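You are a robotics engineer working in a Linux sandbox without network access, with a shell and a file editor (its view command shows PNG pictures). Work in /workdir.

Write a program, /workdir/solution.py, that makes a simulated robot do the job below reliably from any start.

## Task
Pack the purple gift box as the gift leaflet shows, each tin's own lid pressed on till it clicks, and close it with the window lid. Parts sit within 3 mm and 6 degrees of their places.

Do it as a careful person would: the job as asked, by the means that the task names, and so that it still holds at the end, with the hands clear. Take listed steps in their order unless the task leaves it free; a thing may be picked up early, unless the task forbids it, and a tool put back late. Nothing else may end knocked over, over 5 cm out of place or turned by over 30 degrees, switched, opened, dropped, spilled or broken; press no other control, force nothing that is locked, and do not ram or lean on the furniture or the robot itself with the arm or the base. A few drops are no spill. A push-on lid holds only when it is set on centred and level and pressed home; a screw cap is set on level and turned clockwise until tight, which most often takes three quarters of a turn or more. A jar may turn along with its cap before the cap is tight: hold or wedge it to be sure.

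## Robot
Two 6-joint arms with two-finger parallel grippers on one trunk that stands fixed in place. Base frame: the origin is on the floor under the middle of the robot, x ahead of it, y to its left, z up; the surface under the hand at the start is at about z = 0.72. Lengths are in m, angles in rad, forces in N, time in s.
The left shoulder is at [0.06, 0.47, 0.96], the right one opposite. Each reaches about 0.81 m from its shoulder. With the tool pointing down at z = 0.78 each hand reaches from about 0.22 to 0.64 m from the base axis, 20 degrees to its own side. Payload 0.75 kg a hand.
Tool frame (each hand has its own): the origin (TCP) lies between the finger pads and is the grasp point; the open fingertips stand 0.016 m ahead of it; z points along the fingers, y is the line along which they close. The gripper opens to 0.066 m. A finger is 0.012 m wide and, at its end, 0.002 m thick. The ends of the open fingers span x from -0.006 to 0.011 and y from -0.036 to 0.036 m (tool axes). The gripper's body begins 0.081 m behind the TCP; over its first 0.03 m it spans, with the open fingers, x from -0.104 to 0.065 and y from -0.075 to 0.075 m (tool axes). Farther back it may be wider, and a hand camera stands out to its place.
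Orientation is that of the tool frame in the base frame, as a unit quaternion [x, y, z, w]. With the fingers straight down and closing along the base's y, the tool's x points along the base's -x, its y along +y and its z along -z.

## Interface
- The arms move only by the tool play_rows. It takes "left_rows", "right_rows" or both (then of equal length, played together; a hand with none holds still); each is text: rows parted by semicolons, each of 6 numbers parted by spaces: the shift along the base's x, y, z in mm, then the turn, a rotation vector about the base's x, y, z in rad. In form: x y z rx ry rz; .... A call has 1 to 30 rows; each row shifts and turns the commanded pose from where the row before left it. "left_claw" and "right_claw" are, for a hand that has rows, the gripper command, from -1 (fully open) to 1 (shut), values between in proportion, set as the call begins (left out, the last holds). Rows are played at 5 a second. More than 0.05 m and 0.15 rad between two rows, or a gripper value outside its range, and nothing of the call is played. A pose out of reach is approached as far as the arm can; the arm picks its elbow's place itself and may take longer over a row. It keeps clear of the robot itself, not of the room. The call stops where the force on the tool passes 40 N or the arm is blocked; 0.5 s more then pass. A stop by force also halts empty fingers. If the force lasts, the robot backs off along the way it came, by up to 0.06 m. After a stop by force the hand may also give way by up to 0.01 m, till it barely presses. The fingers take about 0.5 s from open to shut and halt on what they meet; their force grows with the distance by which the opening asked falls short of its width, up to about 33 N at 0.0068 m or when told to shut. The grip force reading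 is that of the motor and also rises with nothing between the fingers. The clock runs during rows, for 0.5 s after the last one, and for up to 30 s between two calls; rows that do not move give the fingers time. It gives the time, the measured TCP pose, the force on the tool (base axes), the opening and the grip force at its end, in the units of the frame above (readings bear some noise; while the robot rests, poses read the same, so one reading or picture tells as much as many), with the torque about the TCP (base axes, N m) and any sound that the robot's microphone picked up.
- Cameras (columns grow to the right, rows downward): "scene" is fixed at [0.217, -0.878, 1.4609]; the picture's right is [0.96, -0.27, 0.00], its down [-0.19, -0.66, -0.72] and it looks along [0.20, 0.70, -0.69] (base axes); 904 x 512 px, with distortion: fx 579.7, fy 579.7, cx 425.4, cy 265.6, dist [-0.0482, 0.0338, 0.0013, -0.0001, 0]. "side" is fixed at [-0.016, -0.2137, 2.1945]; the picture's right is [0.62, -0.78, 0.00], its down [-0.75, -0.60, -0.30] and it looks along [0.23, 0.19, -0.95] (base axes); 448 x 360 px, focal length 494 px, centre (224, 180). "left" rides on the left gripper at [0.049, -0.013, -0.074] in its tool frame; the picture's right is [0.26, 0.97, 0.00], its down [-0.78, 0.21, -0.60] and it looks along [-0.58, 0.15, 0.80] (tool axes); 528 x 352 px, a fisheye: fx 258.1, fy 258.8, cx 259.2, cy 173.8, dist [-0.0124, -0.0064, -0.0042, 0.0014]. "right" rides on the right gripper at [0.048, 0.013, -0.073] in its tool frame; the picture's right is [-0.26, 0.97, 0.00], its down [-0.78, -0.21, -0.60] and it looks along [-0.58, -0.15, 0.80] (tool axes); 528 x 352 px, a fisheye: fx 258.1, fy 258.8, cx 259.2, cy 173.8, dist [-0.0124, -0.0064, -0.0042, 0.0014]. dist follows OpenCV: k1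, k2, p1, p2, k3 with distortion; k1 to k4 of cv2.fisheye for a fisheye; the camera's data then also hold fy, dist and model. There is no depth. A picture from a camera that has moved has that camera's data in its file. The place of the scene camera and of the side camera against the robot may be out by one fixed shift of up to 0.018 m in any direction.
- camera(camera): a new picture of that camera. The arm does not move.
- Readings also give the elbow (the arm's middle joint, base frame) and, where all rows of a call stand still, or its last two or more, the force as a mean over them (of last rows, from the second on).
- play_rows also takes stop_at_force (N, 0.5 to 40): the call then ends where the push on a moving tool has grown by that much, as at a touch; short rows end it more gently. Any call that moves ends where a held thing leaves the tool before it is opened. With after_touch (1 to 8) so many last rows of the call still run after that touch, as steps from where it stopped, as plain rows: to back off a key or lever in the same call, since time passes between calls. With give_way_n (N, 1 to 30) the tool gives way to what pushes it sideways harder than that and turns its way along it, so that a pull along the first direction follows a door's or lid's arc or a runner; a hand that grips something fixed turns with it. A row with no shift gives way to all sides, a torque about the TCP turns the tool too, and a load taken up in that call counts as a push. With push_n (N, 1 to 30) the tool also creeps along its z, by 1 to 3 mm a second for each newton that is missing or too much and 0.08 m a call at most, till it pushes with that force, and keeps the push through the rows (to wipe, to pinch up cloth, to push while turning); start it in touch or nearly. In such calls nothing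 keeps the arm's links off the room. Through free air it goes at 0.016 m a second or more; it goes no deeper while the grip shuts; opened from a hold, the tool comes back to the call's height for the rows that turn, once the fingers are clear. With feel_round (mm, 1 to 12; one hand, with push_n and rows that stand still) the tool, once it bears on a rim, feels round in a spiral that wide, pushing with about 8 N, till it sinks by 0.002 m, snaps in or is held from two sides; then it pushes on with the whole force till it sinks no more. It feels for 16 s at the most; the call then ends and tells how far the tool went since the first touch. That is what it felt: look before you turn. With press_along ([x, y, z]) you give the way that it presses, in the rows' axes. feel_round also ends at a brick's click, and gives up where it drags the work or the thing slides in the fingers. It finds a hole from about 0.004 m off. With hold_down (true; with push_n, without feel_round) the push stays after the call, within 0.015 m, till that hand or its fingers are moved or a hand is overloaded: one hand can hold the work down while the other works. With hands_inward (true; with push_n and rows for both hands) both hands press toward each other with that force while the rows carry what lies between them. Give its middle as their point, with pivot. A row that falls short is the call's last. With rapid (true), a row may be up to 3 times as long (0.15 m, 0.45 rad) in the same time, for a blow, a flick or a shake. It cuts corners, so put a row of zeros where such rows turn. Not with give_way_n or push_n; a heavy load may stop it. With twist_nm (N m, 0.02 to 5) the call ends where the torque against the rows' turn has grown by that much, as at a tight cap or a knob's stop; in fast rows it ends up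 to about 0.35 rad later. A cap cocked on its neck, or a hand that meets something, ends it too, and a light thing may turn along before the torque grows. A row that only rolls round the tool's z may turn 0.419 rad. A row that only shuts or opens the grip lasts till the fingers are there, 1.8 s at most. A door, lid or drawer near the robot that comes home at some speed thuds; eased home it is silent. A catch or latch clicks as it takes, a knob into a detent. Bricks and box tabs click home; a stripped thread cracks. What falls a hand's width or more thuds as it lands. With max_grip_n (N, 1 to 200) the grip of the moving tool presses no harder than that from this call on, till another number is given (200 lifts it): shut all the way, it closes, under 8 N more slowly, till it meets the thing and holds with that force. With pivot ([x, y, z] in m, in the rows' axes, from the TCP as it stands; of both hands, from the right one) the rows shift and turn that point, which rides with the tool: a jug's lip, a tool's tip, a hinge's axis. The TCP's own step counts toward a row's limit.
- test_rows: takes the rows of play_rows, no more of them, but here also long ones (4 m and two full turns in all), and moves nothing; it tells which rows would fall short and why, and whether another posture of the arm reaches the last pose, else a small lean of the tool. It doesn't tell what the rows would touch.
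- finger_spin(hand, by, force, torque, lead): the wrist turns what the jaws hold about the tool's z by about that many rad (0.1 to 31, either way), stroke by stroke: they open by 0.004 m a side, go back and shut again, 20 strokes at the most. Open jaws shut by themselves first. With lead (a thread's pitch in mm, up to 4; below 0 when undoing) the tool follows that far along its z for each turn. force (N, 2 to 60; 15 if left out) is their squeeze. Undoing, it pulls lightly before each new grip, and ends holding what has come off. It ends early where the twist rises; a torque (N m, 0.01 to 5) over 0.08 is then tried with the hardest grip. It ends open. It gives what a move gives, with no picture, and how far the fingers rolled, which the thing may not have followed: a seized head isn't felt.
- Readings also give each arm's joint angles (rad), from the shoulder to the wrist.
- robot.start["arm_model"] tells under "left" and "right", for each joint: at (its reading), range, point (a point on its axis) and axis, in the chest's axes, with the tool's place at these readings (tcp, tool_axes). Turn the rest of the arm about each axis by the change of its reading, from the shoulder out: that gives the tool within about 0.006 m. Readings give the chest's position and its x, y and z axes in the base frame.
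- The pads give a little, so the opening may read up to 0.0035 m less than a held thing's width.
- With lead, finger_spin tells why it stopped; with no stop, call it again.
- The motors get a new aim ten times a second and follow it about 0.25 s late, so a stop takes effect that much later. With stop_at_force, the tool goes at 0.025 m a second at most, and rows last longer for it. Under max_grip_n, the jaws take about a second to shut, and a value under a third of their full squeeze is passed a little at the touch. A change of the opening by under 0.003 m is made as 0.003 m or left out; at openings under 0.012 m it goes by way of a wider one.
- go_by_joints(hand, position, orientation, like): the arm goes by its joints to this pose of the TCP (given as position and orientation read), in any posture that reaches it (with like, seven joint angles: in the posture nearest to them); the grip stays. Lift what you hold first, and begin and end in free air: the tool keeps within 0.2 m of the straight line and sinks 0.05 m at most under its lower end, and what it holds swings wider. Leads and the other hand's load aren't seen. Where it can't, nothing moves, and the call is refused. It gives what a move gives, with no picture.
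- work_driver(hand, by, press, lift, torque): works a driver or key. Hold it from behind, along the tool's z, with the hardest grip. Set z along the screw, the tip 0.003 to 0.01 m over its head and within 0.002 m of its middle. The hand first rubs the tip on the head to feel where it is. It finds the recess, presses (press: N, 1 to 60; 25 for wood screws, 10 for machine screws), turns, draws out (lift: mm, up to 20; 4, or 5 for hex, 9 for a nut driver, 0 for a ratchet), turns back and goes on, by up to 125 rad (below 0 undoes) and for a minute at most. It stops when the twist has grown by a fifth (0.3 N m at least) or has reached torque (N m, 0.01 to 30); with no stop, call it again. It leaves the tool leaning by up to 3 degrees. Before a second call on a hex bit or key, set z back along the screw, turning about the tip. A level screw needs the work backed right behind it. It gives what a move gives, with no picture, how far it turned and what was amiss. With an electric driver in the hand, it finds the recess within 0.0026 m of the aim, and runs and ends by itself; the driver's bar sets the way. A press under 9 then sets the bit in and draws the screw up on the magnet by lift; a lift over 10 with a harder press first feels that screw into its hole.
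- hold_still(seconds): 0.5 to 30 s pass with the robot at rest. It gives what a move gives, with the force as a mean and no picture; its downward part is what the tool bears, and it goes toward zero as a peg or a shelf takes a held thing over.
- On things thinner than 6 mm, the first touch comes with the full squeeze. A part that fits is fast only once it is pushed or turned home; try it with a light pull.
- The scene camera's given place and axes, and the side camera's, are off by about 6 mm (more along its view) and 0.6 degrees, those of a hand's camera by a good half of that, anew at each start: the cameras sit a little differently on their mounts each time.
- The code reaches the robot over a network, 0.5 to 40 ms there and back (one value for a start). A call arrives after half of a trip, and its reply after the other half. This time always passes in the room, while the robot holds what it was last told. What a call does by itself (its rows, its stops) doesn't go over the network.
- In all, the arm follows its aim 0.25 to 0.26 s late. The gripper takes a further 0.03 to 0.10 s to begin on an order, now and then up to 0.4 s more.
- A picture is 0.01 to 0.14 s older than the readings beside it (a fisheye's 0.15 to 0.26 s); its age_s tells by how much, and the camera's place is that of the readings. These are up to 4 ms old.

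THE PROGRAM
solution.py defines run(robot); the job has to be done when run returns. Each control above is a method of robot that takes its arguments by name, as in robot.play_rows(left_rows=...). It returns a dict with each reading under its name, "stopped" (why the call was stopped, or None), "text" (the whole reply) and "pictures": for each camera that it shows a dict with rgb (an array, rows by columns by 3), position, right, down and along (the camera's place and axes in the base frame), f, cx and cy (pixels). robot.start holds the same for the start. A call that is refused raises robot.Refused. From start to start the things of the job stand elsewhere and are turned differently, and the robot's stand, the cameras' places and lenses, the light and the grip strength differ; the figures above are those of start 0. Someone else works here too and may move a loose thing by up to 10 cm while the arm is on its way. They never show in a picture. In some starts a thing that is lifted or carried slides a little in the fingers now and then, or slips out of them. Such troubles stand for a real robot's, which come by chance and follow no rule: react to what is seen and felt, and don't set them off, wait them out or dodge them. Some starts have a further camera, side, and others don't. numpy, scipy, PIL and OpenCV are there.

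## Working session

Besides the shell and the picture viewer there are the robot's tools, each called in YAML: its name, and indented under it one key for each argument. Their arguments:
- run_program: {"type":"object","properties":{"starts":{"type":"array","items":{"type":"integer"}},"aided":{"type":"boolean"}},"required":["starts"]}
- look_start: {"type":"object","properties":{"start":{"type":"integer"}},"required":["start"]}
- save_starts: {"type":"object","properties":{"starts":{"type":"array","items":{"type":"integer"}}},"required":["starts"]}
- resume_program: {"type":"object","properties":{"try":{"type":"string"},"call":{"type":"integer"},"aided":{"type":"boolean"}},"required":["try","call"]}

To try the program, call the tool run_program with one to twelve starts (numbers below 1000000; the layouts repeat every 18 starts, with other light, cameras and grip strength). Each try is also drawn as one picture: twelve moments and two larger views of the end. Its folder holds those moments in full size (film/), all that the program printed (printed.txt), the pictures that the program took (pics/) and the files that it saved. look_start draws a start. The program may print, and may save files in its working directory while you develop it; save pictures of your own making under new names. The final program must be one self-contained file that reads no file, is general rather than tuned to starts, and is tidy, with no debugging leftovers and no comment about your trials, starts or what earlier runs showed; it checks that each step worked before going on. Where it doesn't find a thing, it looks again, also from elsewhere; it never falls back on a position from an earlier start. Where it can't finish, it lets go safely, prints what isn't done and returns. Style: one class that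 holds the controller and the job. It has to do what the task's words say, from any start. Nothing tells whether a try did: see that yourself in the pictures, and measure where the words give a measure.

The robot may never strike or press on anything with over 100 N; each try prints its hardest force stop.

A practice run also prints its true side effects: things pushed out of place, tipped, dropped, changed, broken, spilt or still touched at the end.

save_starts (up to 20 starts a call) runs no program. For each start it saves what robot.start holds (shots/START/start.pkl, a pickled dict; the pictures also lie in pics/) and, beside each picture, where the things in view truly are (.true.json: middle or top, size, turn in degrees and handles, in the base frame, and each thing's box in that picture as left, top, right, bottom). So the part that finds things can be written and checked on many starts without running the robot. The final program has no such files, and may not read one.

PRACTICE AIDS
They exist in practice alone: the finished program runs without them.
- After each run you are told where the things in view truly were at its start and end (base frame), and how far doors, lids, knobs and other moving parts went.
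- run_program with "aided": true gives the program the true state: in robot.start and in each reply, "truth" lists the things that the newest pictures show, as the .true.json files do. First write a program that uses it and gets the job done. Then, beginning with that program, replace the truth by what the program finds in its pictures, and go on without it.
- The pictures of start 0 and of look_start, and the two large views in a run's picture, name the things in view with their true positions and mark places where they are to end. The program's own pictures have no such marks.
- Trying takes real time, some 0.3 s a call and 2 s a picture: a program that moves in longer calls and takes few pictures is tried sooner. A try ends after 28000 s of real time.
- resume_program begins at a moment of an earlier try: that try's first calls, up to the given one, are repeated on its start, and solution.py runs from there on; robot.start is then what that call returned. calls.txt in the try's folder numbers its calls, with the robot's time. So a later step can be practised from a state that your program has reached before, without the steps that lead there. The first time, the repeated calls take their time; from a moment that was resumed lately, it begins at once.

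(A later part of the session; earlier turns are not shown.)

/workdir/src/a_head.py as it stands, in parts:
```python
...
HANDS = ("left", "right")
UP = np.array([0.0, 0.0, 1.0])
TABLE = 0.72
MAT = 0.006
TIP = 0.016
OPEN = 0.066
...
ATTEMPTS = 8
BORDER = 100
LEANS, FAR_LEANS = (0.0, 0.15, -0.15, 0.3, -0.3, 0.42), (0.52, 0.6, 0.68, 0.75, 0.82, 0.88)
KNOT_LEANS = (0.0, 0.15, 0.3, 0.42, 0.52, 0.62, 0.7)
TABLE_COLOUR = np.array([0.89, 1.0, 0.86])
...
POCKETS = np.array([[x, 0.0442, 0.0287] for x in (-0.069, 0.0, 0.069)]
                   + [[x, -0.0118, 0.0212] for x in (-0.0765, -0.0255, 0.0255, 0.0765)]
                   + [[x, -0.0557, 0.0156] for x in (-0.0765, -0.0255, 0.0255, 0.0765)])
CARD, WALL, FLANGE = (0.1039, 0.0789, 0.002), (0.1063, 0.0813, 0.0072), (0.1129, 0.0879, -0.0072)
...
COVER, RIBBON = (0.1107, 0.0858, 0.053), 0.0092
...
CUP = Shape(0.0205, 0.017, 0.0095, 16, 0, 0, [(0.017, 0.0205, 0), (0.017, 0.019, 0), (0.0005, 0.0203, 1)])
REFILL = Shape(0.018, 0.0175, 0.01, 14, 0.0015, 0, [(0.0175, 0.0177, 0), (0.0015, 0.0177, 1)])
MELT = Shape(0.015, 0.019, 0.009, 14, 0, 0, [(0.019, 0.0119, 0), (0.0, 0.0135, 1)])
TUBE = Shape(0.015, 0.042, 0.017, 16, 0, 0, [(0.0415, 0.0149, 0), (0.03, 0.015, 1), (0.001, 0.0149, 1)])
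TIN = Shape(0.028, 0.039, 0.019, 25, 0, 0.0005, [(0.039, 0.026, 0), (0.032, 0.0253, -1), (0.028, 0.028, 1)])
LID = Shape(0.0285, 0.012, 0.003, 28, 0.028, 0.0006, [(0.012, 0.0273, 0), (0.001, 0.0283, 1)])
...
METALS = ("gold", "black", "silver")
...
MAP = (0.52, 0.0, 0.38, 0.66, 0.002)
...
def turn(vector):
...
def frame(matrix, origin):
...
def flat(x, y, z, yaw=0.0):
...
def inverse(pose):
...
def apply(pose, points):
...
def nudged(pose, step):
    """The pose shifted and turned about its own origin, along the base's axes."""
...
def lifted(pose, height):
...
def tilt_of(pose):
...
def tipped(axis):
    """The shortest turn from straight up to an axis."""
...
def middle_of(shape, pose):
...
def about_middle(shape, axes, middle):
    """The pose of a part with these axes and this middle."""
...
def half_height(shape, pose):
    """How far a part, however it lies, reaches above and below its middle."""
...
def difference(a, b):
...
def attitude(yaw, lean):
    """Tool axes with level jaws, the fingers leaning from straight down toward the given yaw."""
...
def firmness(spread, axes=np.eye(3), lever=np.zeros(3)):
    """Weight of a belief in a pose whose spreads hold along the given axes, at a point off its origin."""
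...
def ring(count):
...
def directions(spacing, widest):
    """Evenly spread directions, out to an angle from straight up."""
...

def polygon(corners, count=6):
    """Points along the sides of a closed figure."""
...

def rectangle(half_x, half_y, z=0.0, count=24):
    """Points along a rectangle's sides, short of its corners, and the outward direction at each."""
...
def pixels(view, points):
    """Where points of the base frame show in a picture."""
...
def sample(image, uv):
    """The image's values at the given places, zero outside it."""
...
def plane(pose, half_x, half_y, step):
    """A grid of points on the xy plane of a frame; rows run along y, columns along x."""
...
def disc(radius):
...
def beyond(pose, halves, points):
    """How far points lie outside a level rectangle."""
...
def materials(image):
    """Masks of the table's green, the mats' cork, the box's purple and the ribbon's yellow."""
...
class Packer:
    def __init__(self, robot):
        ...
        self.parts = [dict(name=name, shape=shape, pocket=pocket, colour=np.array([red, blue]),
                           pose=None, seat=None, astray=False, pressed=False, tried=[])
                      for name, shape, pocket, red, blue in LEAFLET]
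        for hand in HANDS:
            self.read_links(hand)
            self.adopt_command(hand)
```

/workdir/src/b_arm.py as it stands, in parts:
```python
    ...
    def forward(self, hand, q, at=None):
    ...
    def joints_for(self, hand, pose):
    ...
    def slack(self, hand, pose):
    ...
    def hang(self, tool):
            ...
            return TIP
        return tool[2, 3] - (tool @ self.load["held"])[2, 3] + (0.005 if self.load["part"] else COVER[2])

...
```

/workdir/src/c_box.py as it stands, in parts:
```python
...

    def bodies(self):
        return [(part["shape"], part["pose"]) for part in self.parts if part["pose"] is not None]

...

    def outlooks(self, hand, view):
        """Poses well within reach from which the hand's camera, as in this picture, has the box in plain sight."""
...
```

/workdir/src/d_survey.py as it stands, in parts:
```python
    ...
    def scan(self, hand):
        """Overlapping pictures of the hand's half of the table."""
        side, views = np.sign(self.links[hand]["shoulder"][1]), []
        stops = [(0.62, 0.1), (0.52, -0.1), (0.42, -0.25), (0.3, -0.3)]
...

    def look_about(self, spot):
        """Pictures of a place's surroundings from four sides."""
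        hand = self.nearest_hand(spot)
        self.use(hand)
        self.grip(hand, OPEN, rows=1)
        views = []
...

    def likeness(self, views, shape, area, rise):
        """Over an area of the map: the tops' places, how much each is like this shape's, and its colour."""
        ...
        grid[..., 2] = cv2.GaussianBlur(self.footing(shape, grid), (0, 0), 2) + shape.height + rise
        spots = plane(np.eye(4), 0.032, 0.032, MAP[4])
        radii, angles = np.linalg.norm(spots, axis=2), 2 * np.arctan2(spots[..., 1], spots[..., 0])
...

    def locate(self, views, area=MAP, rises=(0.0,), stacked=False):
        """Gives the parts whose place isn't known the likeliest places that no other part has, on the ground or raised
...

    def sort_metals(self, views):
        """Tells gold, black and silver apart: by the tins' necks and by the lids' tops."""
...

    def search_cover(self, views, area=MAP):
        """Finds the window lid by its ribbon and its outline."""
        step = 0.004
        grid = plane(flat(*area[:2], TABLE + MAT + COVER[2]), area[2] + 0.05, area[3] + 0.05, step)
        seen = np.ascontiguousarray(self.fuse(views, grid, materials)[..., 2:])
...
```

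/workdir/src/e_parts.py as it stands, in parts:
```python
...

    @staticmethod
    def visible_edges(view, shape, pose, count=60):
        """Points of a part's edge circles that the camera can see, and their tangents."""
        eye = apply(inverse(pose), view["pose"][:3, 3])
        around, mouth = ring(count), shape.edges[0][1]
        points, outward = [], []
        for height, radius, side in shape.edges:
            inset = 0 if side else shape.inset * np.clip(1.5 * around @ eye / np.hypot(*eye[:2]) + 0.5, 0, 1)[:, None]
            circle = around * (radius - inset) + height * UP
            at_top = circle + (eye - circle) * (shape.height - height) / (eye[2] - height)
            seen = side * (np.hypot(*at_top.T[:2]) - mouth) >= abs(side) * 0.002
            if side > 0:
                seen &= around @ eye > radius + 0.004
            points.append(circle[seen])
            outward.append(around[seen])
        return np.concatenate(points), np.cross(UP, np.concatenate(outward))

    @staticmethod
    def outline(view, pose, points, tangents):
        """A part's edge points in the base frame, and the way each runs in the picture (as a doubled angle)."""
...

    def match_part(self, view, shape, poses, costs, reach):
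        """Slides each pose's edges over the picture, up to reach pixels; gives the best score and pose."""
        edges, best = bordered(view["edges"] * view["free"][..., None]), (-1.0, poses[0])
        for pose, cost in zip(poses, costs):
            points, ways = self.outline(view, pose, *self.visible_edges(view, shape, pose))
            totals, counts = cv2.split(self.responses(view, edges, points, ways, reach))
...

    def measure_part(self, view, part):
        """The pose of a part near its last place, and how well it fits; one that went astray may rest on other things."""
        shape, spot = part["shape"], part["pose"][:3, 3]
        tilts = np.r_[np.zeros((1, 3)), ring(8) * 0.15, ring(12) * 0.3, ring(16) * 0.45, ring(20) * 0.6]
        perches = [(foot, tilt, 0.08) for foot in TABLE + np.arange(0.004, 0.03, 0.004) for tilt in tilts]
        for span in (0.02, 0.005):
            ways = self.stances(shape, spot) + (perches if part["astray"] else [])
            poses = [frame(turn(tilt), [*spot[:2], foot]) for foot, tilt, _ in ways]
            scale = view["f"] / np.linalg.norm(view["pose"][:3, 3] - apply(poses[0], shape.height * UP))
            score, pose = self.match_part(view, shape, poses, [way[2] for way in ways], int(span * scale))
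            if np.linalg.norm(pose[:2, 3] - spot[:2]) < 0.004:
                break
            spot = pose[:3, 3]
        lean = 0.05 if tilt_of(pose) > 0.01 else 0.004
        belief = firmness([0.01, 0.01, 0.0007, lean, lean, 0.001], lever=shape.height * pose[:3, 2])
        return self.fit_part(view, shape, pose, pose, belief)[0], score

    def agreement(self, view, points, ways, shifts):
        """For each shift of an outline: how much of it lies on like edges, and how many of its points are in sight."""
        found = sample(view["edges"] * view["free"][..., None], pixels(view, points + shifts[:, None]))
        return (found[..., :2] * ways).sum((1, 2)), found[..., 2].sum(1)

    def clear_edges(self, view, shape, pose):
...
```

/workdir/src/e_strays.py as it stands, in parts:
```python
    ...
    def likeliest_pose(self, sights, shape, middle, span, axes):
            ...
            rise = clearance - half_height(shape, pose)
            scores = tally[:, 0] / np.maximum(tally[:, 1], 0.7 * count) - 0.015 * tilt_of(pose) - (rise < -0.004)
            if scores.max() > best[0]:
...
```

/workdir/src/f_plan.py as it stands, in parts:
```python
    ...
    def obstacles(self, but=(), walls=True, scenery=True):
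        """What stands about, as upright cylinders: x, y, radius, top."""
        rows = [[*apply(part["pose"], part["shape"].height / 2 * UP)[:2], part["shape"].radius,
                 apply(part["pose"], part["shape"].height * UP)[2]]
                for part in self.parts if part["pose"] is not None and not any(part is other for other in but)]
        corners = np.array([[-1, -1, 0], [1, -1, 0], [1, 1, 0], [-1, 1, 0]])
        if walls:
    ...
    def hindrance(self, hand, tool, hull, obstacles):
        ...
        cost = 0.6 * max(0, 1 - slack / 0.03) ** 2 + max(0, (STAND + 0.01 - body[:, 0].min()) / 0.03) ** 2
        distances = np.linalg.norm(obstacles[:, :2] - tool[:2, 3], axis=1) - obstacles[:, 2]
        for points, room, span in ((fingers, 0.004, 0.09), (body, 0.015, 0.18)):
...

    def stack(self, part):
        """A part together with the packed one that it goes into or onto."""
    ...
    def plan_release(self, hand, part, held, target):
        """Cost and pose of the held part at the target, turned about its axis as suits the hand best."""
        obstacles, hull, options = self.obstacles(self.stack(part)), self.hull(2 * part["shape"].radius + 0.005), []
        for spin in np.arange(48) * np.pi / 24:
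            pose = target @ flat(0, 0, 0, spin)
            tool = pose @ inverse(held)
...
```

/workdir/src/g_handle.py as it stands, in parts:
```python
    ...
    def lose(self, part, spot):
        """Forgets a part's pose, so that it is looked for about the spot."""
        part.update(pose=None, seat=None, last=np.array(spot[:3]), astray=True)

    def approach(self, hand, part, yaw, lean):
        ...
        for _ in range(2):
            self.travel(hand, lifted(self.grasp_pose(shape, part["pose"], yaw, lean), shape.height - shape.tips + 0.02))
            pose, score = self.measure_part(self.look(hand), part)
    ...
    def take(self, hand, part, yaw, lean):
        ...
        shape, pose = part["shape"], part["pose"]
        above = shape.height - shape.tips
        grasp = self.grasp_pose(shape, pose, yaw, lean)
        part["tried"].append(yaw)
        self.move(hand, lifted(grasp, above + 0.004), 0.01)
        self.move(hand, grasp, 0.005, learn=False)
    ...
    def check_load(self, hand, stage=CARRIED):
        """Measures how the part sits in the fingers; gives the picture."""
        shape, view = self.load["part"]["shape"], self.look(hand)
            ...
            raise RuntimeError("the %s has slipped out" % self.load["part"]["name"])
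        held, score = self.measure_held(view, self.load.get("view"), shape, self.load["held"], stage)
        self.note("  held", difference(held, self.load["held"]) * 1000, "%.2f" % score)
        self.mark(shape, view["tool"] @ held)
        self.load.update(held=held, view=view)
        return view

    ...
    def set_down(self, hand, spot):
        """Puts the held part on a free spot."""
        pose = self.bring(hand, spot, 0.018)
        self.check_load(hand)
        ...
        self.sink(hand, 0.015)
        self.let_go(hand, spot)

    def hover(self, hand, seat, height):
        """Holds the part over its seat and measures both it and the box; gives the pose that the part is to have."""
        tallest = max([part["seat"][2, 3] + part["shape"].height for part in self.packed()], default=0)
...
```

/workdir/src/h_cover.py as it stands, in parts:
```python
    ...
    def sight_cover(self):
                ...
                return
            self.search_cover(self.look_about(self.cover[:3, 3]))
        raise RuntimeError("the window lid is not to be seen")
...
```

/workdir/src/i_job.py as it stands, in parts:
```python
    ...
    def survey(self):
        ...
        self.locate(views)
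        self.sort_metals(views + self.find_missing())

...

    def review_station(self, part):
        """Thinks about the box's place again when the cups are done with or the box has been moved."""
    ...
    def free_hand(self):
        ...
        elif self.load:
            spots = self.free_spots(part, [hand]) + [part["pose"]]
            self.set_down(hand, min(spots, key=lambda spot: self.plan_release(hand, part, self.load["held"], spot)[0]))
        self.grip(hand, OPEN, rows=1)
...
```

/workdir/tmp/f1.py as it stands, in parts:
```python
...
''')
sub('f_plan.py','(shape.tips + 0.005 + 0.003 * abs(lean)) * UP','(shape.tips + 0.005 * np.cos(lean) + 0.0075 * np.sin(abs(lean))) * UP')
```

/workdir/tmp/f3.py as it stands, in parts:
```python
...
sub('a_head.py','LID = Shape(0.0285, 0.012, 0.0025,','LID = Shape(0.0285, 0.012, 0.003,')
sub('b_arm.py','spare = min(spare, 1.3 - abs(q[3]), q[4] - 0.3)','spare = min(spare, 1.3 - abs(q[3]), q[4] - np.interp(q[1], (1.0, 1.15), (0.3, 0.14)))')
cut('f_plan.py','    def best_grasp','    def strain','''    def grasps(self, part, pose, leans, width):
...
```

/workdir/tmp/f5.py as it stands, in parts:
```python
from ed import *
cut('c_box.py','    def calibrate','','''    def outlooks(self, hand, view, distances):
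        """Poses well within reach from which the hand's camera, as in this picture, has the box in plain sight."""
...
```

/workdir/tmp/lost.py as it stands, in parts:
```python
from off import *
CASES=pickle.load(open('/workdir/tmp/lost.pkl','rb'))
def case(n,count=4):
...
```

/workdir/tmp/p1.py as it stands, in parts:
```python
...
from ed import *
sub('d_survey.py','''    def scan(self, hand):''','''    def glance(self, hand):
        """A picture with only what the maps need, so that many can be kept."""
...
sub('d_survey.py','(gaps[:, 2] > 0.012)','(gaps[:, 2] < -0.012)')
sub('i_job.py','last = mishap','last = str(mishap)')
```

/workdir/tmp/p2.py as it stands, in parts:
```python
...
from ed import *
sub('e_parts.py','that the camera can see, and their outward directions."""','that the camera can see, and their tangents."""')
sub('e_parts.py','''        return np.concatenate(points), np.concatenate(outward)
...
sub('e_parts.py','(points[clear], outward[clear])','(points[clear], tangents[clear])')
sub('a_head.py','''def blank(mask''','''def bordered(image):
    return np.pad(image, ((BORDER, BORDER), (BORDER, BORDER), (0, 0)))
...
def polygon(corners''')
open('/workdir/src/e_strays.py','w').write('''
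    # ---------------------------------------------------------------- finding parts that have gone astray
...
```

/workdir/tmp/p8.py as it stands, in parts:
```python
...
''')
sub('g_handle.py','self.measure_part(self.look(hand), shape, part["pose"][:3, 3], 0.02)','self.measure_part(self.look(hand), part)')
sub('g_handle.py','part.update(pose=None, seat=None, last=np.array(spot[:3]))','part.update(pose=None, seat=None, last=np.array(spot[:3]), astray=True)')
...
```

```bash
cd /workdir && cat > tmp/p3.py <<'EOF'
import sys; sys.path.insert(0,'/workdir/tmp')
from ed import *
# ---- head
sub('a_head.py','BORDER = 100\n','BORDER = 100\nTOPPLED = 0.7\n')
sub('a_head.py','''def polygon(corners''','''def most_unlike(rows, count):
    """The indices of so many rows that lie far apart."""
    gaps, chosen = np.full(len(rows), np.inf), []
    for _ in range(min(count, len(rows))):
        chosen.append(gaps.argmax())
        gaps = np.minimum(gaps, np.linalg.norm(rows - rows[chosen[-1]], axis=1))
    return chosen


def polygon(corners''')
# ---- viewpoints
cut('c_box.py','    def outlooks(',None,'''    def outlooks(self, view, centre, points, distances, steepness):
        """Poses well within reach from which the camera that took this picture has the points in plain sight."""
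        hand, poses = view["camera"], []
        inward = turn([0, 0, self.bearing(hand, centre)]) @ [-1, 0, 0]
        for distance, shift, swing, lean in product(distances, (0, 0.06, 0.12), np.linspace(-2.6, 2.6, 13),
                                                    (-0.5, -0.25, 0.0, 0.25, 0.5)):
            pose = self.viewpoint(hand, centre + shift * inward, distance, swing, [lean])
            camera = pose @ inverse(view["tool"]) @ view["pose"]
            ray = camera[:3, 3] - centre
            shown = sample(view["free"], pixels(dict(view, pose=camera), points)).mean()
            if self.slack(hand, pose) > 0.012 and shown > 0.8 and ray[2] > steepness * np.linalg.norm(ray):
                poses.append(pose)
        return poses

    def calibrate(self, hand):
        """Looks at the box from postures that differ most, to learn where the hand and its camera truly are."""
        points = apply(self.box, np.r_[rectangle(*CARD, count=5)[0], POCKETS * [1, 1, 0]])
        poses = self.outlooks(self.look(hand), self.box[:3, 3], points, (0.2, 0.25, 0.3), 0.68)
        postures = np.array([self.joints_for(hand, pose) * [2, 2, 1.5, 1.5, 1.5, 0.6] for pose in poses])
        for index in sorted(most_unlike(postures, 9), key=lambda index: postures[index, 5]):
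            self.travel(hand, poses[index])
            self.sight_box(hand)
''')
cut('d_survey.py','    def look_about(','    @staticmethod\n    def fuse','''    def look_about(self, spot, radius):
        """Pictures of a place's surroundings from four sides."""
        hand = self.nearest_hand(spot)
        self.use(hand)
        self.grip(hand, OPEN, rows=3)
        view, hull, obstacles = self.look(hand), self.hull(OPEN), self.obstacles()
        for steepness in (0.86, 0.78, 0.68, 0.5):
            poses = self.outlooks(view, spot, spot + radius * ring(12), [0.11 + 2 * radius], steepness)
            poses = [pose for pose in poses if self.hindrance(hand, pose, hull, obstacles) < 0.3]
            if len(poses) > 12:
                break
        eyes = np.array([(pose @ view["mount"])[:2, 3] for pose in poses])
        views = []
        for index in sorted(most_unlike(eyes, 4), key=lambda index: self.joints_for(hand, poses[index])[5]):
            self.travel(hand, poses[index])
            views.append(self.glance(hand))
        if not views:
            raise RuntimeError("no hand can look at that place")
        return views

''')
sub('h_cover.py','self.look_about(self.cover[:3, 3])','self.look_about(self.cover[:3, 3], 0.12)')
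sub('d_survey.py','''        side, views = np.sign''','''        self.use(hand)
        side, views = np.sign''')
# ---- locate: only for the survey now
cut('d_survey.py','    def likeness(','        spots = plane(np.eye(4), 0.032','''    def likeness(self, views, shape):
        """All over the map: the tops' places, how much each is like this shape's, and its colour."""
        grid = plane(flat(*MAP[:2], 0), *MAP[2:])
        grid[..., 2] = cv2.GaussianBlur(self.footing(shape, grid), (0, 0), 2) + shape.height
''')
cut('d_survey.py','    def locate(','    def sort_metals','''    def locate(self, views):
        """Gives the parts whose place isn't known the likeliest places that no other part has."""
        maps, offers = {}, []
        for part in self.missing():
            shape = part["shape"]
            if shape.height not in maps:
                maps[shape.height] = self.likeness(views, shape)
            grid, scores, colours = maps[shape.height]
            scores = scores - 4 * np.abs(colours - np.clip(colours, *part["colour"].T)).sum(2)
            peaks = (scores > 0.3) & (scores == cv2.dilate(scores, disc(0.008)))
            offers += [(score, part, top) for score, top in zip(scores[peaks], grid[peaks])]
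        for score, part, top in sorted(offers, key=lambda offer: -offer[0]):
            shape = part["shape"]
            gaps = [np.linalg.norm((apply(pose, other.height * UP) - top)[:2]) - other.radius
                    for other, pose in self.bodies()]
            if part["pose"] is None and min(gaps, default=1) > 0.6 * shape.radius:
                foot, tilt, _ = min(self.stances(shape, top), key=lambda way: way[2])
                part["pose"] = frame(turn(tilt), [*(top - shape.height * turn(tilt)[:, 2])[:2], foot])
                self.note("located", part["name"], top * 1000, "%.2f" % score)

''')
sub('d_survey.py','def search_cover(self, views, area=MAP):','def search_cover(self, views):')
sub('d_survey.py','plane(flat(*area[:2], TABLE + MAT + COVER[2]), area[2] + 0.05, area[3] + 0.05, step)','plane(flat(*MAP[:2], TABLE + MAT + COVER[2]), MAP[2] + 0.05, MAP[3] + 0.05, step)')
sub('c_box.py','''    def bodies(self):''','''    def missing(self):
        return [part for part in self.parts if part["pose"] is None]

    def bodies(self):''')
# ---- job
cut('i_job.py','        self.sort_metals(views + self.find_missing())','    def review_station','''        for hand in HANDS:
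            if self.missing():
                views += self.scan(hand)
                self.locate(views)
        for part in self.missing():
            raise RuntimeError("the %s is not to be seen" % part["name"])
        self.sort_metals(views)

    def pack(self, part):
        """Brings one part to its place, by way of a free spot where one grasp won't do."""
        if part["seat"] is None and not part["astray"]:
            alike = [other for other in self.parts
                     if other["name"] == part["name"] and other["seat"] is None and not other["astray"]]
            target = self.box @ self.seat_for(part)[0]
            nearest = min(alike, key=lambda other: np.linalg.norm((other["pose"] - target)[:2, 3]))
            part["pose"], nearest["pose"] = nearest["pose"], part["pose"]
        looks = 0
        while part["seat"] is None:
            looks += 1
            if looks > 14:
                raise RuntimeError("the %s can't be brought to the box" % part["name"])
            if part["pose"] is None:
                self.trace(part)
                continue
            self.review_station(part)
            toppled = tilt_of(part["pose"]) > TOPPLED
            hand, yaw, lean, spot = self.plan_righting(part) if toppled else self.plan_part(part)
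            if self.approach(hand, part, yaw, lean) or looks % 3 == 0:
                self.take(hand, part, yaw, lean)
                if toppled:
                    self.set_down(hand, self.plan_rest(hand))
                elif spot is None:
                    self.insert(hand)
                else:
                    self.set_down(hand, spot)
        if part["shape"] is LID and not part["pressed"]:
            self.press(part)

''')
sub('i_job.py','''            spots = self.free_spots(part, [hand]) + [part["pose"]]
            self.set_down(hand, min(spots, key=lambda spot: self.plan_release(hand, part, self.load["held"], spot)[0]))''','''            self.set_down(hand, self.plan_rest(hand))''')
sub('a_head.py','pose=None, seat=None, astray=False,','pose=None, seat=None, last=None, astray=False,')
# ---- planning
sub('f_plan.py','''        rows = [[*apply(part["pose"], part["shape"].height / 2 * UP)[:2], part["shape"].radius,
                 apply(part["pose"], part["shape"].height * UP)[2]]
                for part in self.parts if part["pose"] is not None and not any(part is other for other in but)]
''','''        rows = [[*middle_of(shape, pose)[:2], shape.radius, middle_of(shape, pose)[2] + half_height(shape, pose)]
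                for shape, pose in self.bodies(but)]
''')
sub('c_box.py','''    def bodies(self):
        return [(part["shape"], part["pose"]) for part in self.parts if part["pose"] is not None]''','''    def bodies(self, but=()):
        return [(part["shape"], part["pose"]) for part in self.parts
                if part["pose"] is not None and not any(part is other for other in but)]''')
sub('f_plan.py','''        distances = np.linalg.norm(obstacles[:, :2] - tool''','''        cost += max(0, (TABLE + 0.012 - body[:, 2].min()) / 0.006) ** 2
        distances = np.linalg.norm(obstacles[:, :2] - tool''')
cut('f_plan.py','    @staticmethod\n    def grasp_pose','    def stack(','''    @staticmethod
    def grasp_pose(shape, pose, yaw, lean):
        """The tool's pose with its fingertips on a part; the lean counts from the part's axis unless it has toppled."""
        axes, axis = attitude(yaw, lean), pose[:3, 2]
        if tilt_of(pose) > TOPPLED:
            axes, pinch = turn(axes[:, 1] @ axis * np.cross(axis, axes[:, 1])) @ axes, middle_of(shape, pose)
        else:
            axes = tipped(axis) @ axes
            pinch = apply(pose, (shape.tips + 0.005 * np.cos(lean) + 0.0075 * np.sin(abs(lean))) * UP)
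        return frame(axes, pinch - (TIP - 0.005) * axes[:, 2])

    @staticmethod
    def short_of(shape, pose, grasp, gap):
        """The tool's pose on its way to a grasp, with a gap between its fingertips and the part."""
        if tilt_of(pose) > TOPPLED:
            return lifted(grasp, half_height(shape, pose) + 0.008 + gap)
        return frame(grasp[:3, :3], grasp[:3, 3] + (shape.height - shape.tips) * pose[:3, 2] + gap * UP)

''')
sub('f_plan.py','''        """Cost and pose of the held part at the target, turned about its axis as suits the hand best."""''','''        """Cost and pose of the held part at the target, turned about the vertical as suits the hand best."""''')
sub('f_plan.py','pose = target @ flat(0, 0, 0, spin)','pose = about_middle(part["shape"], turn(spin * UP) @ target[:3, :3], middle_of(part["shape"], target))')
sub('f_plan.py','''    @staticmethod
    def knot_grasp''','''    def plan_righting(self, part):
        """Like plan_part, for a toppled part: the grasp that comes as far from the side of its top as there is room."""
        shape, pose = part["shape"], part["pose"]
        obstacles, hull, options = self.obstacles([part]), self.hull(self.gape(shape)), []
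        for hand, swing, lean in product(HANDS, np.arange(24) * np.pi / 12, np.arange(-0.7, 0.81, 0.1)):
            yaw, askew = np.arctan2(pose[1, 2], pose[0, 2]) + swing, abs(np.sin(swing) * np.sin(tilt_of(pose)))
            if askew < 0.2:
                tool = self.grasp_pose(shape, pose, yaw, lean)
                ahead, _, along = -tool[:3, :3].T @ pose[:3, 2]
                cost = self.hindrance(hand, tool, hull, obstacles)
                options.append((cost + 0.8 * np.arccos(along) + 0.15 * (ahead < 0), cost, hand, yaw, lean, None))
        best = min(options)
        self.note("plan righting", part["name"], "%.2f %.2f" % best[:2], best[2], "yaw %.2f lean %.2f" % best[3:5])
        if best[1] > 3:
            raise RuntimeError("the %s has toppled where the fingers can't get at it" % part["name"])
        return best[2:]

    def plan_rest(self, hand):
        """A pose to put the held part down in: upright, or near enough to settle so, or else on its side."""
        part, held = self.load["part"], self.load["held"]
        shape, options = part["shape"], []
        tipping = np.arctan2(2 * shape.radius, shape.height)
        spots = self.free_spots(part, [hand]) + ([] if part["astray"] else [part["pose"]])
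        for axes in [np.eye(3)] + [attitude(0, lean) @ held[:3, :3] for lean in np.arange(-0.7, 0.91, 0.1)]:
            tilt = tilt_of(axes)
            for spot in spots if tilt < 0.7 * tipping or abs(tilt - np.pi / 2) < 0.3 else ():
                rest = about_middle(shape, axes, spot[:3, 3] + half_height(shape, axes) * UP)
                dislike = 0.1 * (tilt > 0) + 2 * (tilt / tipping) ** 2 if tilt < tipping else 2 + abs(tilt - np.pi / 2)
                options.append((self.plan_release(hand, part, held, rest)[0] + dislike, len(options), rest))
        self.note("plan rest %.2f tilt %.2f" % (min(options)[0], tilt_of(min(options)[2])))
        return min(options)[2]

    @staticmethod
    def knot_grasp''')
# ---- arm
sub('b_arm.py','''        return tool[2, 3] - (tool @ self.load["held"])[2, 3] + (0.005 if self.load["part"] else COVER[2])''','''        pose, part = tool @ self.load["held"], self.load["part"]
        if part is None:
            return tool[2, 3] - pose[2, 3] + COVER[2]
        return tool[2, 3] - middle_of(part["shape"], pose)[2] + half_height(part["shape"], pose) + 0.005''')
# ---- handling
sub('g_handle.py','''            self.travel(hand, lifted(self.grasp_pose(shape, part["pose"], yaw, lean), shape.height - shape.tips + 0.02))''','''            self.travel(hand, self.short_of(shape, part["pose"], self.grasp_pose(shape, part["pose"], yaw, lean), 0.02))''')
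sub('g_handle.py','''        above = shape.height - shape.tips
''','')
sub('g_handle.py','lifted(grasp, above + 0.004)','self.short_of(shape, pose, grasp, 0.004)')
sub('g_handle.py','''        """Measures how the part sits in the fingers; gives the picture."""''','''        """Measures how the part sits in the fingers, if its top faces the camera; gives the picture."""''')
sub('g_handle.py','''        held, score = self.measure_held(view, self.load.get("view"), shape, self.load["held"], stage)
        self.note("  held", difference(held, self.load["held"]) * 1000, "%.2f" % score)
        self.mark(shape, view["tool"] @ held)
        self.load.update(held=held, view=view)
''','''        if apply(inverse(self.load["held"]), view["mount"][:3, 3])[2] > shape.height + 0.008:
            held, score = self.measure_held(view, self.load.get("view"), shape, self.load["held"], stage)
            self.note("  held", difference(held, self.load["held"]) * 1000, "%.2f" % score)
            self.mark(shape, view["tool"] @ held)
            self.load.update(held=held, view=view)
''')
sub('g_handle.py','''        self.let_go(hand, spot)
''','''        self.let_go(hand, spot)
        if tilt_of(spot) > 0.01:
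            self.lose(part, middle_of(part["shape"], spot))
''')
sub('g_handle.py','''        """Puts the held part on a free spot."""
        pose = self.bring(hand, spot, 0.018)''','''        """Puts the held part on a free spot; if it is let go aslant, it will have to be looked for."""
        part, pose = self.load["part"], self.bring(hand, spot, 0.018)''')
sub('g_handle.py','last=np.array(spot[:3]), astray=True','last=np.array([*spot[:2], TABLE + 0.02]), astray=True')
# ---- measuring
cut('e_parts.py','    def measure_part(','    def agreement(','''    def measure_part(self, view, part):
        """The pose of a part near its last place, and how well it fits; one that went astray lies as it was found."""
        shape, found = part["shape"], part["pose"]
        spot = found[:3, 3]
        for span in (0.02, 0.005):
            ways = [(frame(turn(tilt), [*spot[:2], foot]), cost) for foot, tilt, cost in self.stances(shape, spot)]
            if part["astray"]:
                ways = [(pose, cost) for pose, cost in ways
                        if abs(pose[2, 3] - found[2, 3]) < 0.005 and pose[:3, 2] @ found[:3, 2] > np.cos(0.2)]
                ways.append((frame(found[:3, :3], spot), 0.05))
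            scale = view["f"] / np.linalg.norm(view["pose"][:3, 3] - apply(ways[0][0], shape.height * UP))
            score, pose = self.match_part(view, shape, ways, int(span * scale))
            if np.linalg.norm(pose[:2, 3] - spot[:2]) < 0.004:
                break
            spot = pose[:3, 3]
        if tilt_of(pose) > TOPPLED:
            return pose, score
        lean = 0.05 if tilt_of(pose) > 0.01 else 0.004
        belief = firmness([0.01, 0.01, 0.0007, lean, lean, 0.001], lever=shape.height * pose[:3, 2])
        return self.fit_part(view, shape, pose, pose, belief)[0], score

''')
sub('e_parts.py','def match_part(self, view, shape, poses, costs, reach):','def match_part(self, view, shape, guesses, reach):')
sub('e_parts.py','''"""Slides each pose's edges over the picture, up to reach pixels; gives the best score and pose."""''','''"""Slides the edges of each guess (pose, cost) over the picture; gives the best score and pose."""''')
sub('e_parts.py','''(-1.0, poses[0])
        for pose, cost in zip(poses, costs):
            points, ways = self.outline(view, pose, *self.visible_edges(view, shape, pose))''','''(-1.0, guesses[0][0])
        for pose, cost in guesses:
            model = self.contours if tilt_of(pose) > TOPPLED else self.visible_edges
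            points, ways = self.outline(view, pose, *model(view, shape, pose))''')
sub('e_strays.py','''            scores = tally[:, 0] / np.maximum(tally[:, 1], 0.7 * count) - 0.015 * tilt_of(pose) - (rise < -0.004)''','''            costs = 0.015 * tilt_of(pose) + 2 * np.maximum(rise - MAT, 0) + (rise < -0.004)
            scores = tally[:, 0] / np.maximum(tally[:, 1], 0.7 * count) - costs''')
open('/workdir/src/e_strays.py','a').write('''
    def suspects(self, views, part):
        """The places where the pictures show something like the part, the likeliest first."""
        shape, grid = part["shape"], plane(flat(*MAP[:2], TABLE + 0.02), *MAP[2:])
        strange = self.fuse(views, grid, lambda image: 1 - materials(image)[..., :2].sum(2))[..., 0]
        for other, pose in self.bodies(self.packed()):
            strange *= np.linalg.norm((grid - middle_of(other, pose))[..., :2], axis=2) > other.radius + 0.004
        _, table, furnishings = cv2.split(self.ground_at(grid))
        strange *= (table > 0) & (furnishings < 0) & (beyond(self.cover, COVER, grid) > 0.01)
        strange = cv2.dilate(cv2.blur(strange, (9, 9)), np.ones((21, 21), np.uint8))
        sights, found = [(view, self.strange_edges(view)) for view in views], []
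        for seed in grid[::20, ::20][strange[::20, ::20] > 0.4]:
            seeing = [sight for sight in sights if sample(sight[0]["free"], pixels(sight[0], seed[None]))[0]]
            seeing = sorted(seeing, key=lambda sight: np.linalg.norm(sight[0]["pose"][:3, 3] - seed))[:4]
            if len(seeing) > 1:
                score, pose = self.likeliest_pose(seeing, shape, seed + 0.012 * UP, 0.024, directions(0.35, 1.75))
                middle = middle_of(shape, pose)
                found.append((score - 0.3 * np.linalg.norm(middle - part["last"]), len(found), middle))
        places = []
        for score, _, middle in sorted(found, reverse=True):
            if score > 0.2 and all(np.linalg.norm(middle - other) > 0.025 for other in places):
                places.append(middle)
                self.note("suspect %.2f of %d" % (score, len(found)), middle * 1000)
        return places

    def examine(self, part, place):
        """Looks closely at a place; True if the part is there, which then has its pose."""
        shape = part["shape"]
        sights = [(view, self.strange_edges(view)) for view in self.look_about(place, 0.04)]
        rough = self.likeliest_pose(sights, shape, place, 0.02, directions(0.22, np.pi))[1]
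        score, pose = max((self.likeliest_pose(sights, shape, middle_of(shape, rough), 0.008,
                                               directions(0.07, 0.28) @ tipped(end * rough[:3, 2]).T)
                           for end in (1, -1)), key=lambda fit: fit[0])
        self.note("examined %.2f" % score, middle_of(shape, pose) * 1000, "tilt %.0f" % np.degrees(tilt_of(pose)))
        self.mark(shape, pose)
        if score > 0.36:
            part["pose"] = pose
        return score > 0.36

    def trace(self, part):
        """Looks for a part that has gone astray: about where it was last, all over the table, and in its seat."""
        seat = self.box @ self.seat_for(part)[0]
        for hand in [None] + sorted(HANDS, key=lambda hand: self.distance(hand, part["last"])):
            views = self.scan(hand) if hand else self.look_about(part["last"], 0.12)
            if any(self.examine(part, place) for place in self.suspects(views, part)[:3]):
                if np.linalg.norm((part["pose"] - seat)[:3, 3]) < 0.01 and tilt_of(part["pose"]) < 0.2:
                    self.sits(part)
                return
        if np.linalg.norm(part["last"][:2] - seat[:2, 3]) > 0.02 or not self.sits(part):
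            self.lose(part, part["last"])
            raise RuntimeError("the %s is not to be seen" % part["name"])
''')
EOF
python3 tmp/p3.py && python3 - <<'EOF'
import sys; sys.path.insert(0,'/workdir/tmp')
from lost import *
s,V,part,T=case(30); m=V[0]['mount']
for sh,n in ((CUP,'cup'),(MELT,'melt'),(TUBE,'tube'),(TIN,'tin'),(LID,'lid')):
    print(n,[round(1000*(apply(s.grasp_pose(sh,np.eye(4),0,l),m[:3,3])[2]-sh.height)) for l in (0,.42,.68,.75,.82,.88,1.0,1.1)])
# feasible leans by distance and direction
for d in (0.25,0.35,0.45,0.55,0.62):
    p=s.links['right']['shoulder']*[1,1,0]+[d*np.cos(.5),d*np.sin(.5),0.76]; row=[]
    for az in np.arange(0,np.pi+.01,np.pi/6):
        ok=[l for l in np.arange(0,1.01,.05) if max(s.slack('right',frame(attitude(.5+az,l),p)),s.slack('right',frame(attitude(.5+az+np.pi,-l),p)))>0.005]
        row.append('%.2f'%max(ok,default=-1))
    print(d,row)
EOF
```

```text
cup [83, 58, 37, 30, 24, 18, 6, -3]
melt [80, 55, 34, 28, 21, 16, 4, -6]
tube [65, 40, 19, 13, 6, 1, -11, -21]
tin [70, 45, 24, 18, 11, 6, -6, -16]
lid [81, 56, 35, 29, 22, 17, 5, -5]
0.25 ['0.00', '0.05', '0.40', '1.00', '1.00', '1.00', '1.00']
0.35 ['0.15', '0.20', '0.55', '1.00', '1.00', '1.00', '1.00']
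0.45 ['0.30', '0.50', '0.70', '1.00', '1.00', '0.75', '0.70']
0.55 ['0.45', '0.65', '0.85', '0.85', '0.35', '0.20', '0.20']
0.62 ['0.55', '0.75', '0.95', '-1.00', '-1.00', '-1.00', '-1.00']
```

```bash
cd /workdir && cat > src/xd.py <<'EOF'
# practice only: lets parts fall on their way, some of them tipped, to exercise the recovery
def job(s):
    rng=np.random.default_rng(int(abs(s.robot.start['left_position'][0])*1e6))
    play=s.play; budget={'red cup':int(rng.random()<.4),'refill':int(rng.random()<.4),'green melt':int(rng.random()<.5),'blue tube':1,'gold tin':1,'black tin':1,'silver tin':1,METALS[rng.integers(3)]+' lid':1}
    def dropping(hand,aims,**o):
        part=s.load and s.load['part']
        if part and len(aims)>8 and not o and budget.get(part['name'],0)>0 and np.linalg.norm((s.forward(hand,aims[-1])[0]-s.command[hand])[:2,3])>0.1:
            budget[part['name']]-=1; k=int(rng.integers(3,len(aims)-2))
            play(hand,aims[:k]); tool=s.tool(hand)
            if part['shape'] is not LID and rng.random()<0.7:
                for _ in range(30):
                    goal=nudged(tool,np.r_[0,0,0,rng.uniform(.6,1.0)*ring(12)[rng.integers(12)]])
                    if s.hindrance(hand,goal,s.hull(0.05),s.obstacles([part]))<0.3 and s.slack(hand,nudged(tool,difference(goal,tool)/2))>0.01:
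                        s.move(hand,goal); break
            at=s.tool(hand)@s.load['held']
            play(hand,[s.aim[hand]]*3,**{hand+'_claw':-1.0}); s.move(hand,s.drawn_in(hand,lifted(s.tool(hand),0.02))); play(hand,[s.aim[hand]]*4,**{hand+'_claw':1.0})
            T=s.robot.camera(camera='scene').get('truth') or []
            key={'blue':'match','red':'cup'}.get(part['name'].split()[0],part['name'].split()[0])
            s.note('MISHAP DROP',part['name'],(at[:3,3]-[0,0,TABLE])*1000,'%.1f'%tilt_of(at),sorted([(t['centre'],t['tilt']) for t in T if key in t['name']],key=lambda t:np.linalg.norm(t[0][:2]-at[:2,3]))[:1])
            raise RuntimeError('dropped')
        play(hand,aims,**o)
    s.play=dropping
    s.persist(s.survey)
    for part in s.parts:
        if part['shape'] in (LID,REFILL) and len(s.stack(part))<2: continue
        try: s.persist(s.pack,part)
        except RuntimeError as e:
            s.note('MISHAP GAVE UP',part['name'])
            if s.load: s.stand_down()
            if part['pose'] is None: part.update(pose=flat(0.8,0.6,TABLE),seat=None)
    s.stand_down()
ATTEMPTS=5
EOF
cd tmp; cat > q5.py <<'EOF'
from lost import *
import time
for n in map(int,sys.argv[1:]):
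    s,V,part,T=case(n); sh=part['shape']; t=time.time(); c=np.array(T['centre']); part['last']=c+[0.03,0.03,0]; N=[]; s.note=lambda *a:N.append(a[0])
    P=s.suspects(V,part)
    print(n,part['name'],T['tilt'],[(a[8:],int(np.linalg.norm(p-c)*1000)) for a,p in zip(N,P)][:4],'%.0f s'%(time.time()-t))
    if T['tilt']>60:
        S=[(v,s.strange_edges(v)) for v in V]; part['pose']=s.likeliest_pose(S,sh,c,0.01,directions(0.22,np.pi))[1]; part['astray']=True; s.note=print; t=time.time()
        if tilt_of(part['pose'])>TOPPLED:
            hand,yaw,lean,_=s.plan_righting(part); s.load=dict(part=part,held=inverse(s.grasp_pose(sh,part['pose'],yaw,lean))@part['pose']); s.plan_rest(hand); print('%.1f s'%(time.time()-t))
EOF
python3 q5.py 0 1 3 6 13 15 19 20 25 32
```

```text
0 silver lid 0 [('0.52 of 49', 183), ('0.46 of 49', 70), ('0.46 of 49', 440), ('0.46 of 49', 164)] 11 s
1 gold tin 0 [('0.60 of 43', 12), ('0.56 of 43', 195), ('0.51 of 43', 248), ('0.50 of 43', 133)] 12 s
3 silver tin 0 [('0.70 of 52', 5), ('0.57 of 52', 342), ('0.47 of 52', 266), ('0.35 of 52', 226)] 13 s
6 green melt 20 [('0.67 of 104', 195), ('0.65 of 104', 6), ('0.63 of 104', 181), ('0.60 of 104', 176)] 22 s
13 silver tin 127 [('0.50 of 37', 142), ('0.49 of 37', 409), ('0.49 of 37', 76), ('0.47 of 37', 6)] 10 s
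plan righting silver tin 2.29 0.11 left yaw 1.14 lean -0.30
plan rest 2.27 tilt 1.84
0.1 s
15 gold tin 3 [('0.57 of 47', 94), ('0.54 of 47', 94), ('0.54 of 47', 144), ('0.45 of 47', 16)] 12 s
19 gold tin 90 [('0.57 of 40', 130), ('0.41 of 40', 66), ('0.37 of 40', 3), ('0.34 of 40', 359)] 11 s
plan righting gold tin 0.78 0.00 left yaw 2.60 lean -0.60
plan rest 0.20 tilt 0.00
0.3 s
20 blue tube 90 [('0.51 of 62', 191), ('0.48 of 62', 4), ('0.42 of 62', 203), ('0.38 of 62', 276)] 13 s
plan righting blue tube 1.17 0.00 right yaw 0.54 lean 0.30
plan rest 2.00 tilt 1.57
0.2 s
25 blue tube 90 [('0.53 of 45', 5), ('0.43 of 45', 117), ('0.36 of 45', 127), ('0.36 of 45', 94)] 13 s
plan righting blue tube 1.17 0.00 right yaw 0.76 lean 0.30
plan rest 2.05 tilt 1.57
0.2 s
32 black tin 90 [('0.56 of 62', 155), ('0.47 of 62', 105), ('0.46 of 62', 2), ('0.42 of 62', 138)] 14 s
plan righting black tin 2.01 0.03 right yaw 1.83 lean -0.50
plan rest 2.11 tilt 1.58
0.2 s
```

```bash
cd /workdir/tmp; cat > q6.py <<'EOF'
from lost import *
rows=[]
for n in map(int,sys.argv[1:]):
    s,V,part,T=case(n); sh=part['shape']; c=np.array(T['centre']); part['last']=c+[0.03,0.03,0]; N=[]; s.note=lambda *a:N.append(a[0])
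    P=s.suspects(V,part)[:4]; row=[]
    for v in V:
        im=bgr(v)
        for k,p in enumerate(P):
            u=pixels(v,p).astype(int); cv2.circle(im,tuple(map(int,u)),3,(0,0,255),-1); cv2.putText(im,str(k),tuple(map(int,u+4)),0,0.6,(0,0,255),2)
        row.append(im[:250,70:450])
    rows.append(np.hstack(row))
cv2.imwrite('a.png',np.vstack(rows))
EOF
python3 q6.py 1 13 19 32
```

```text
(no output)
```

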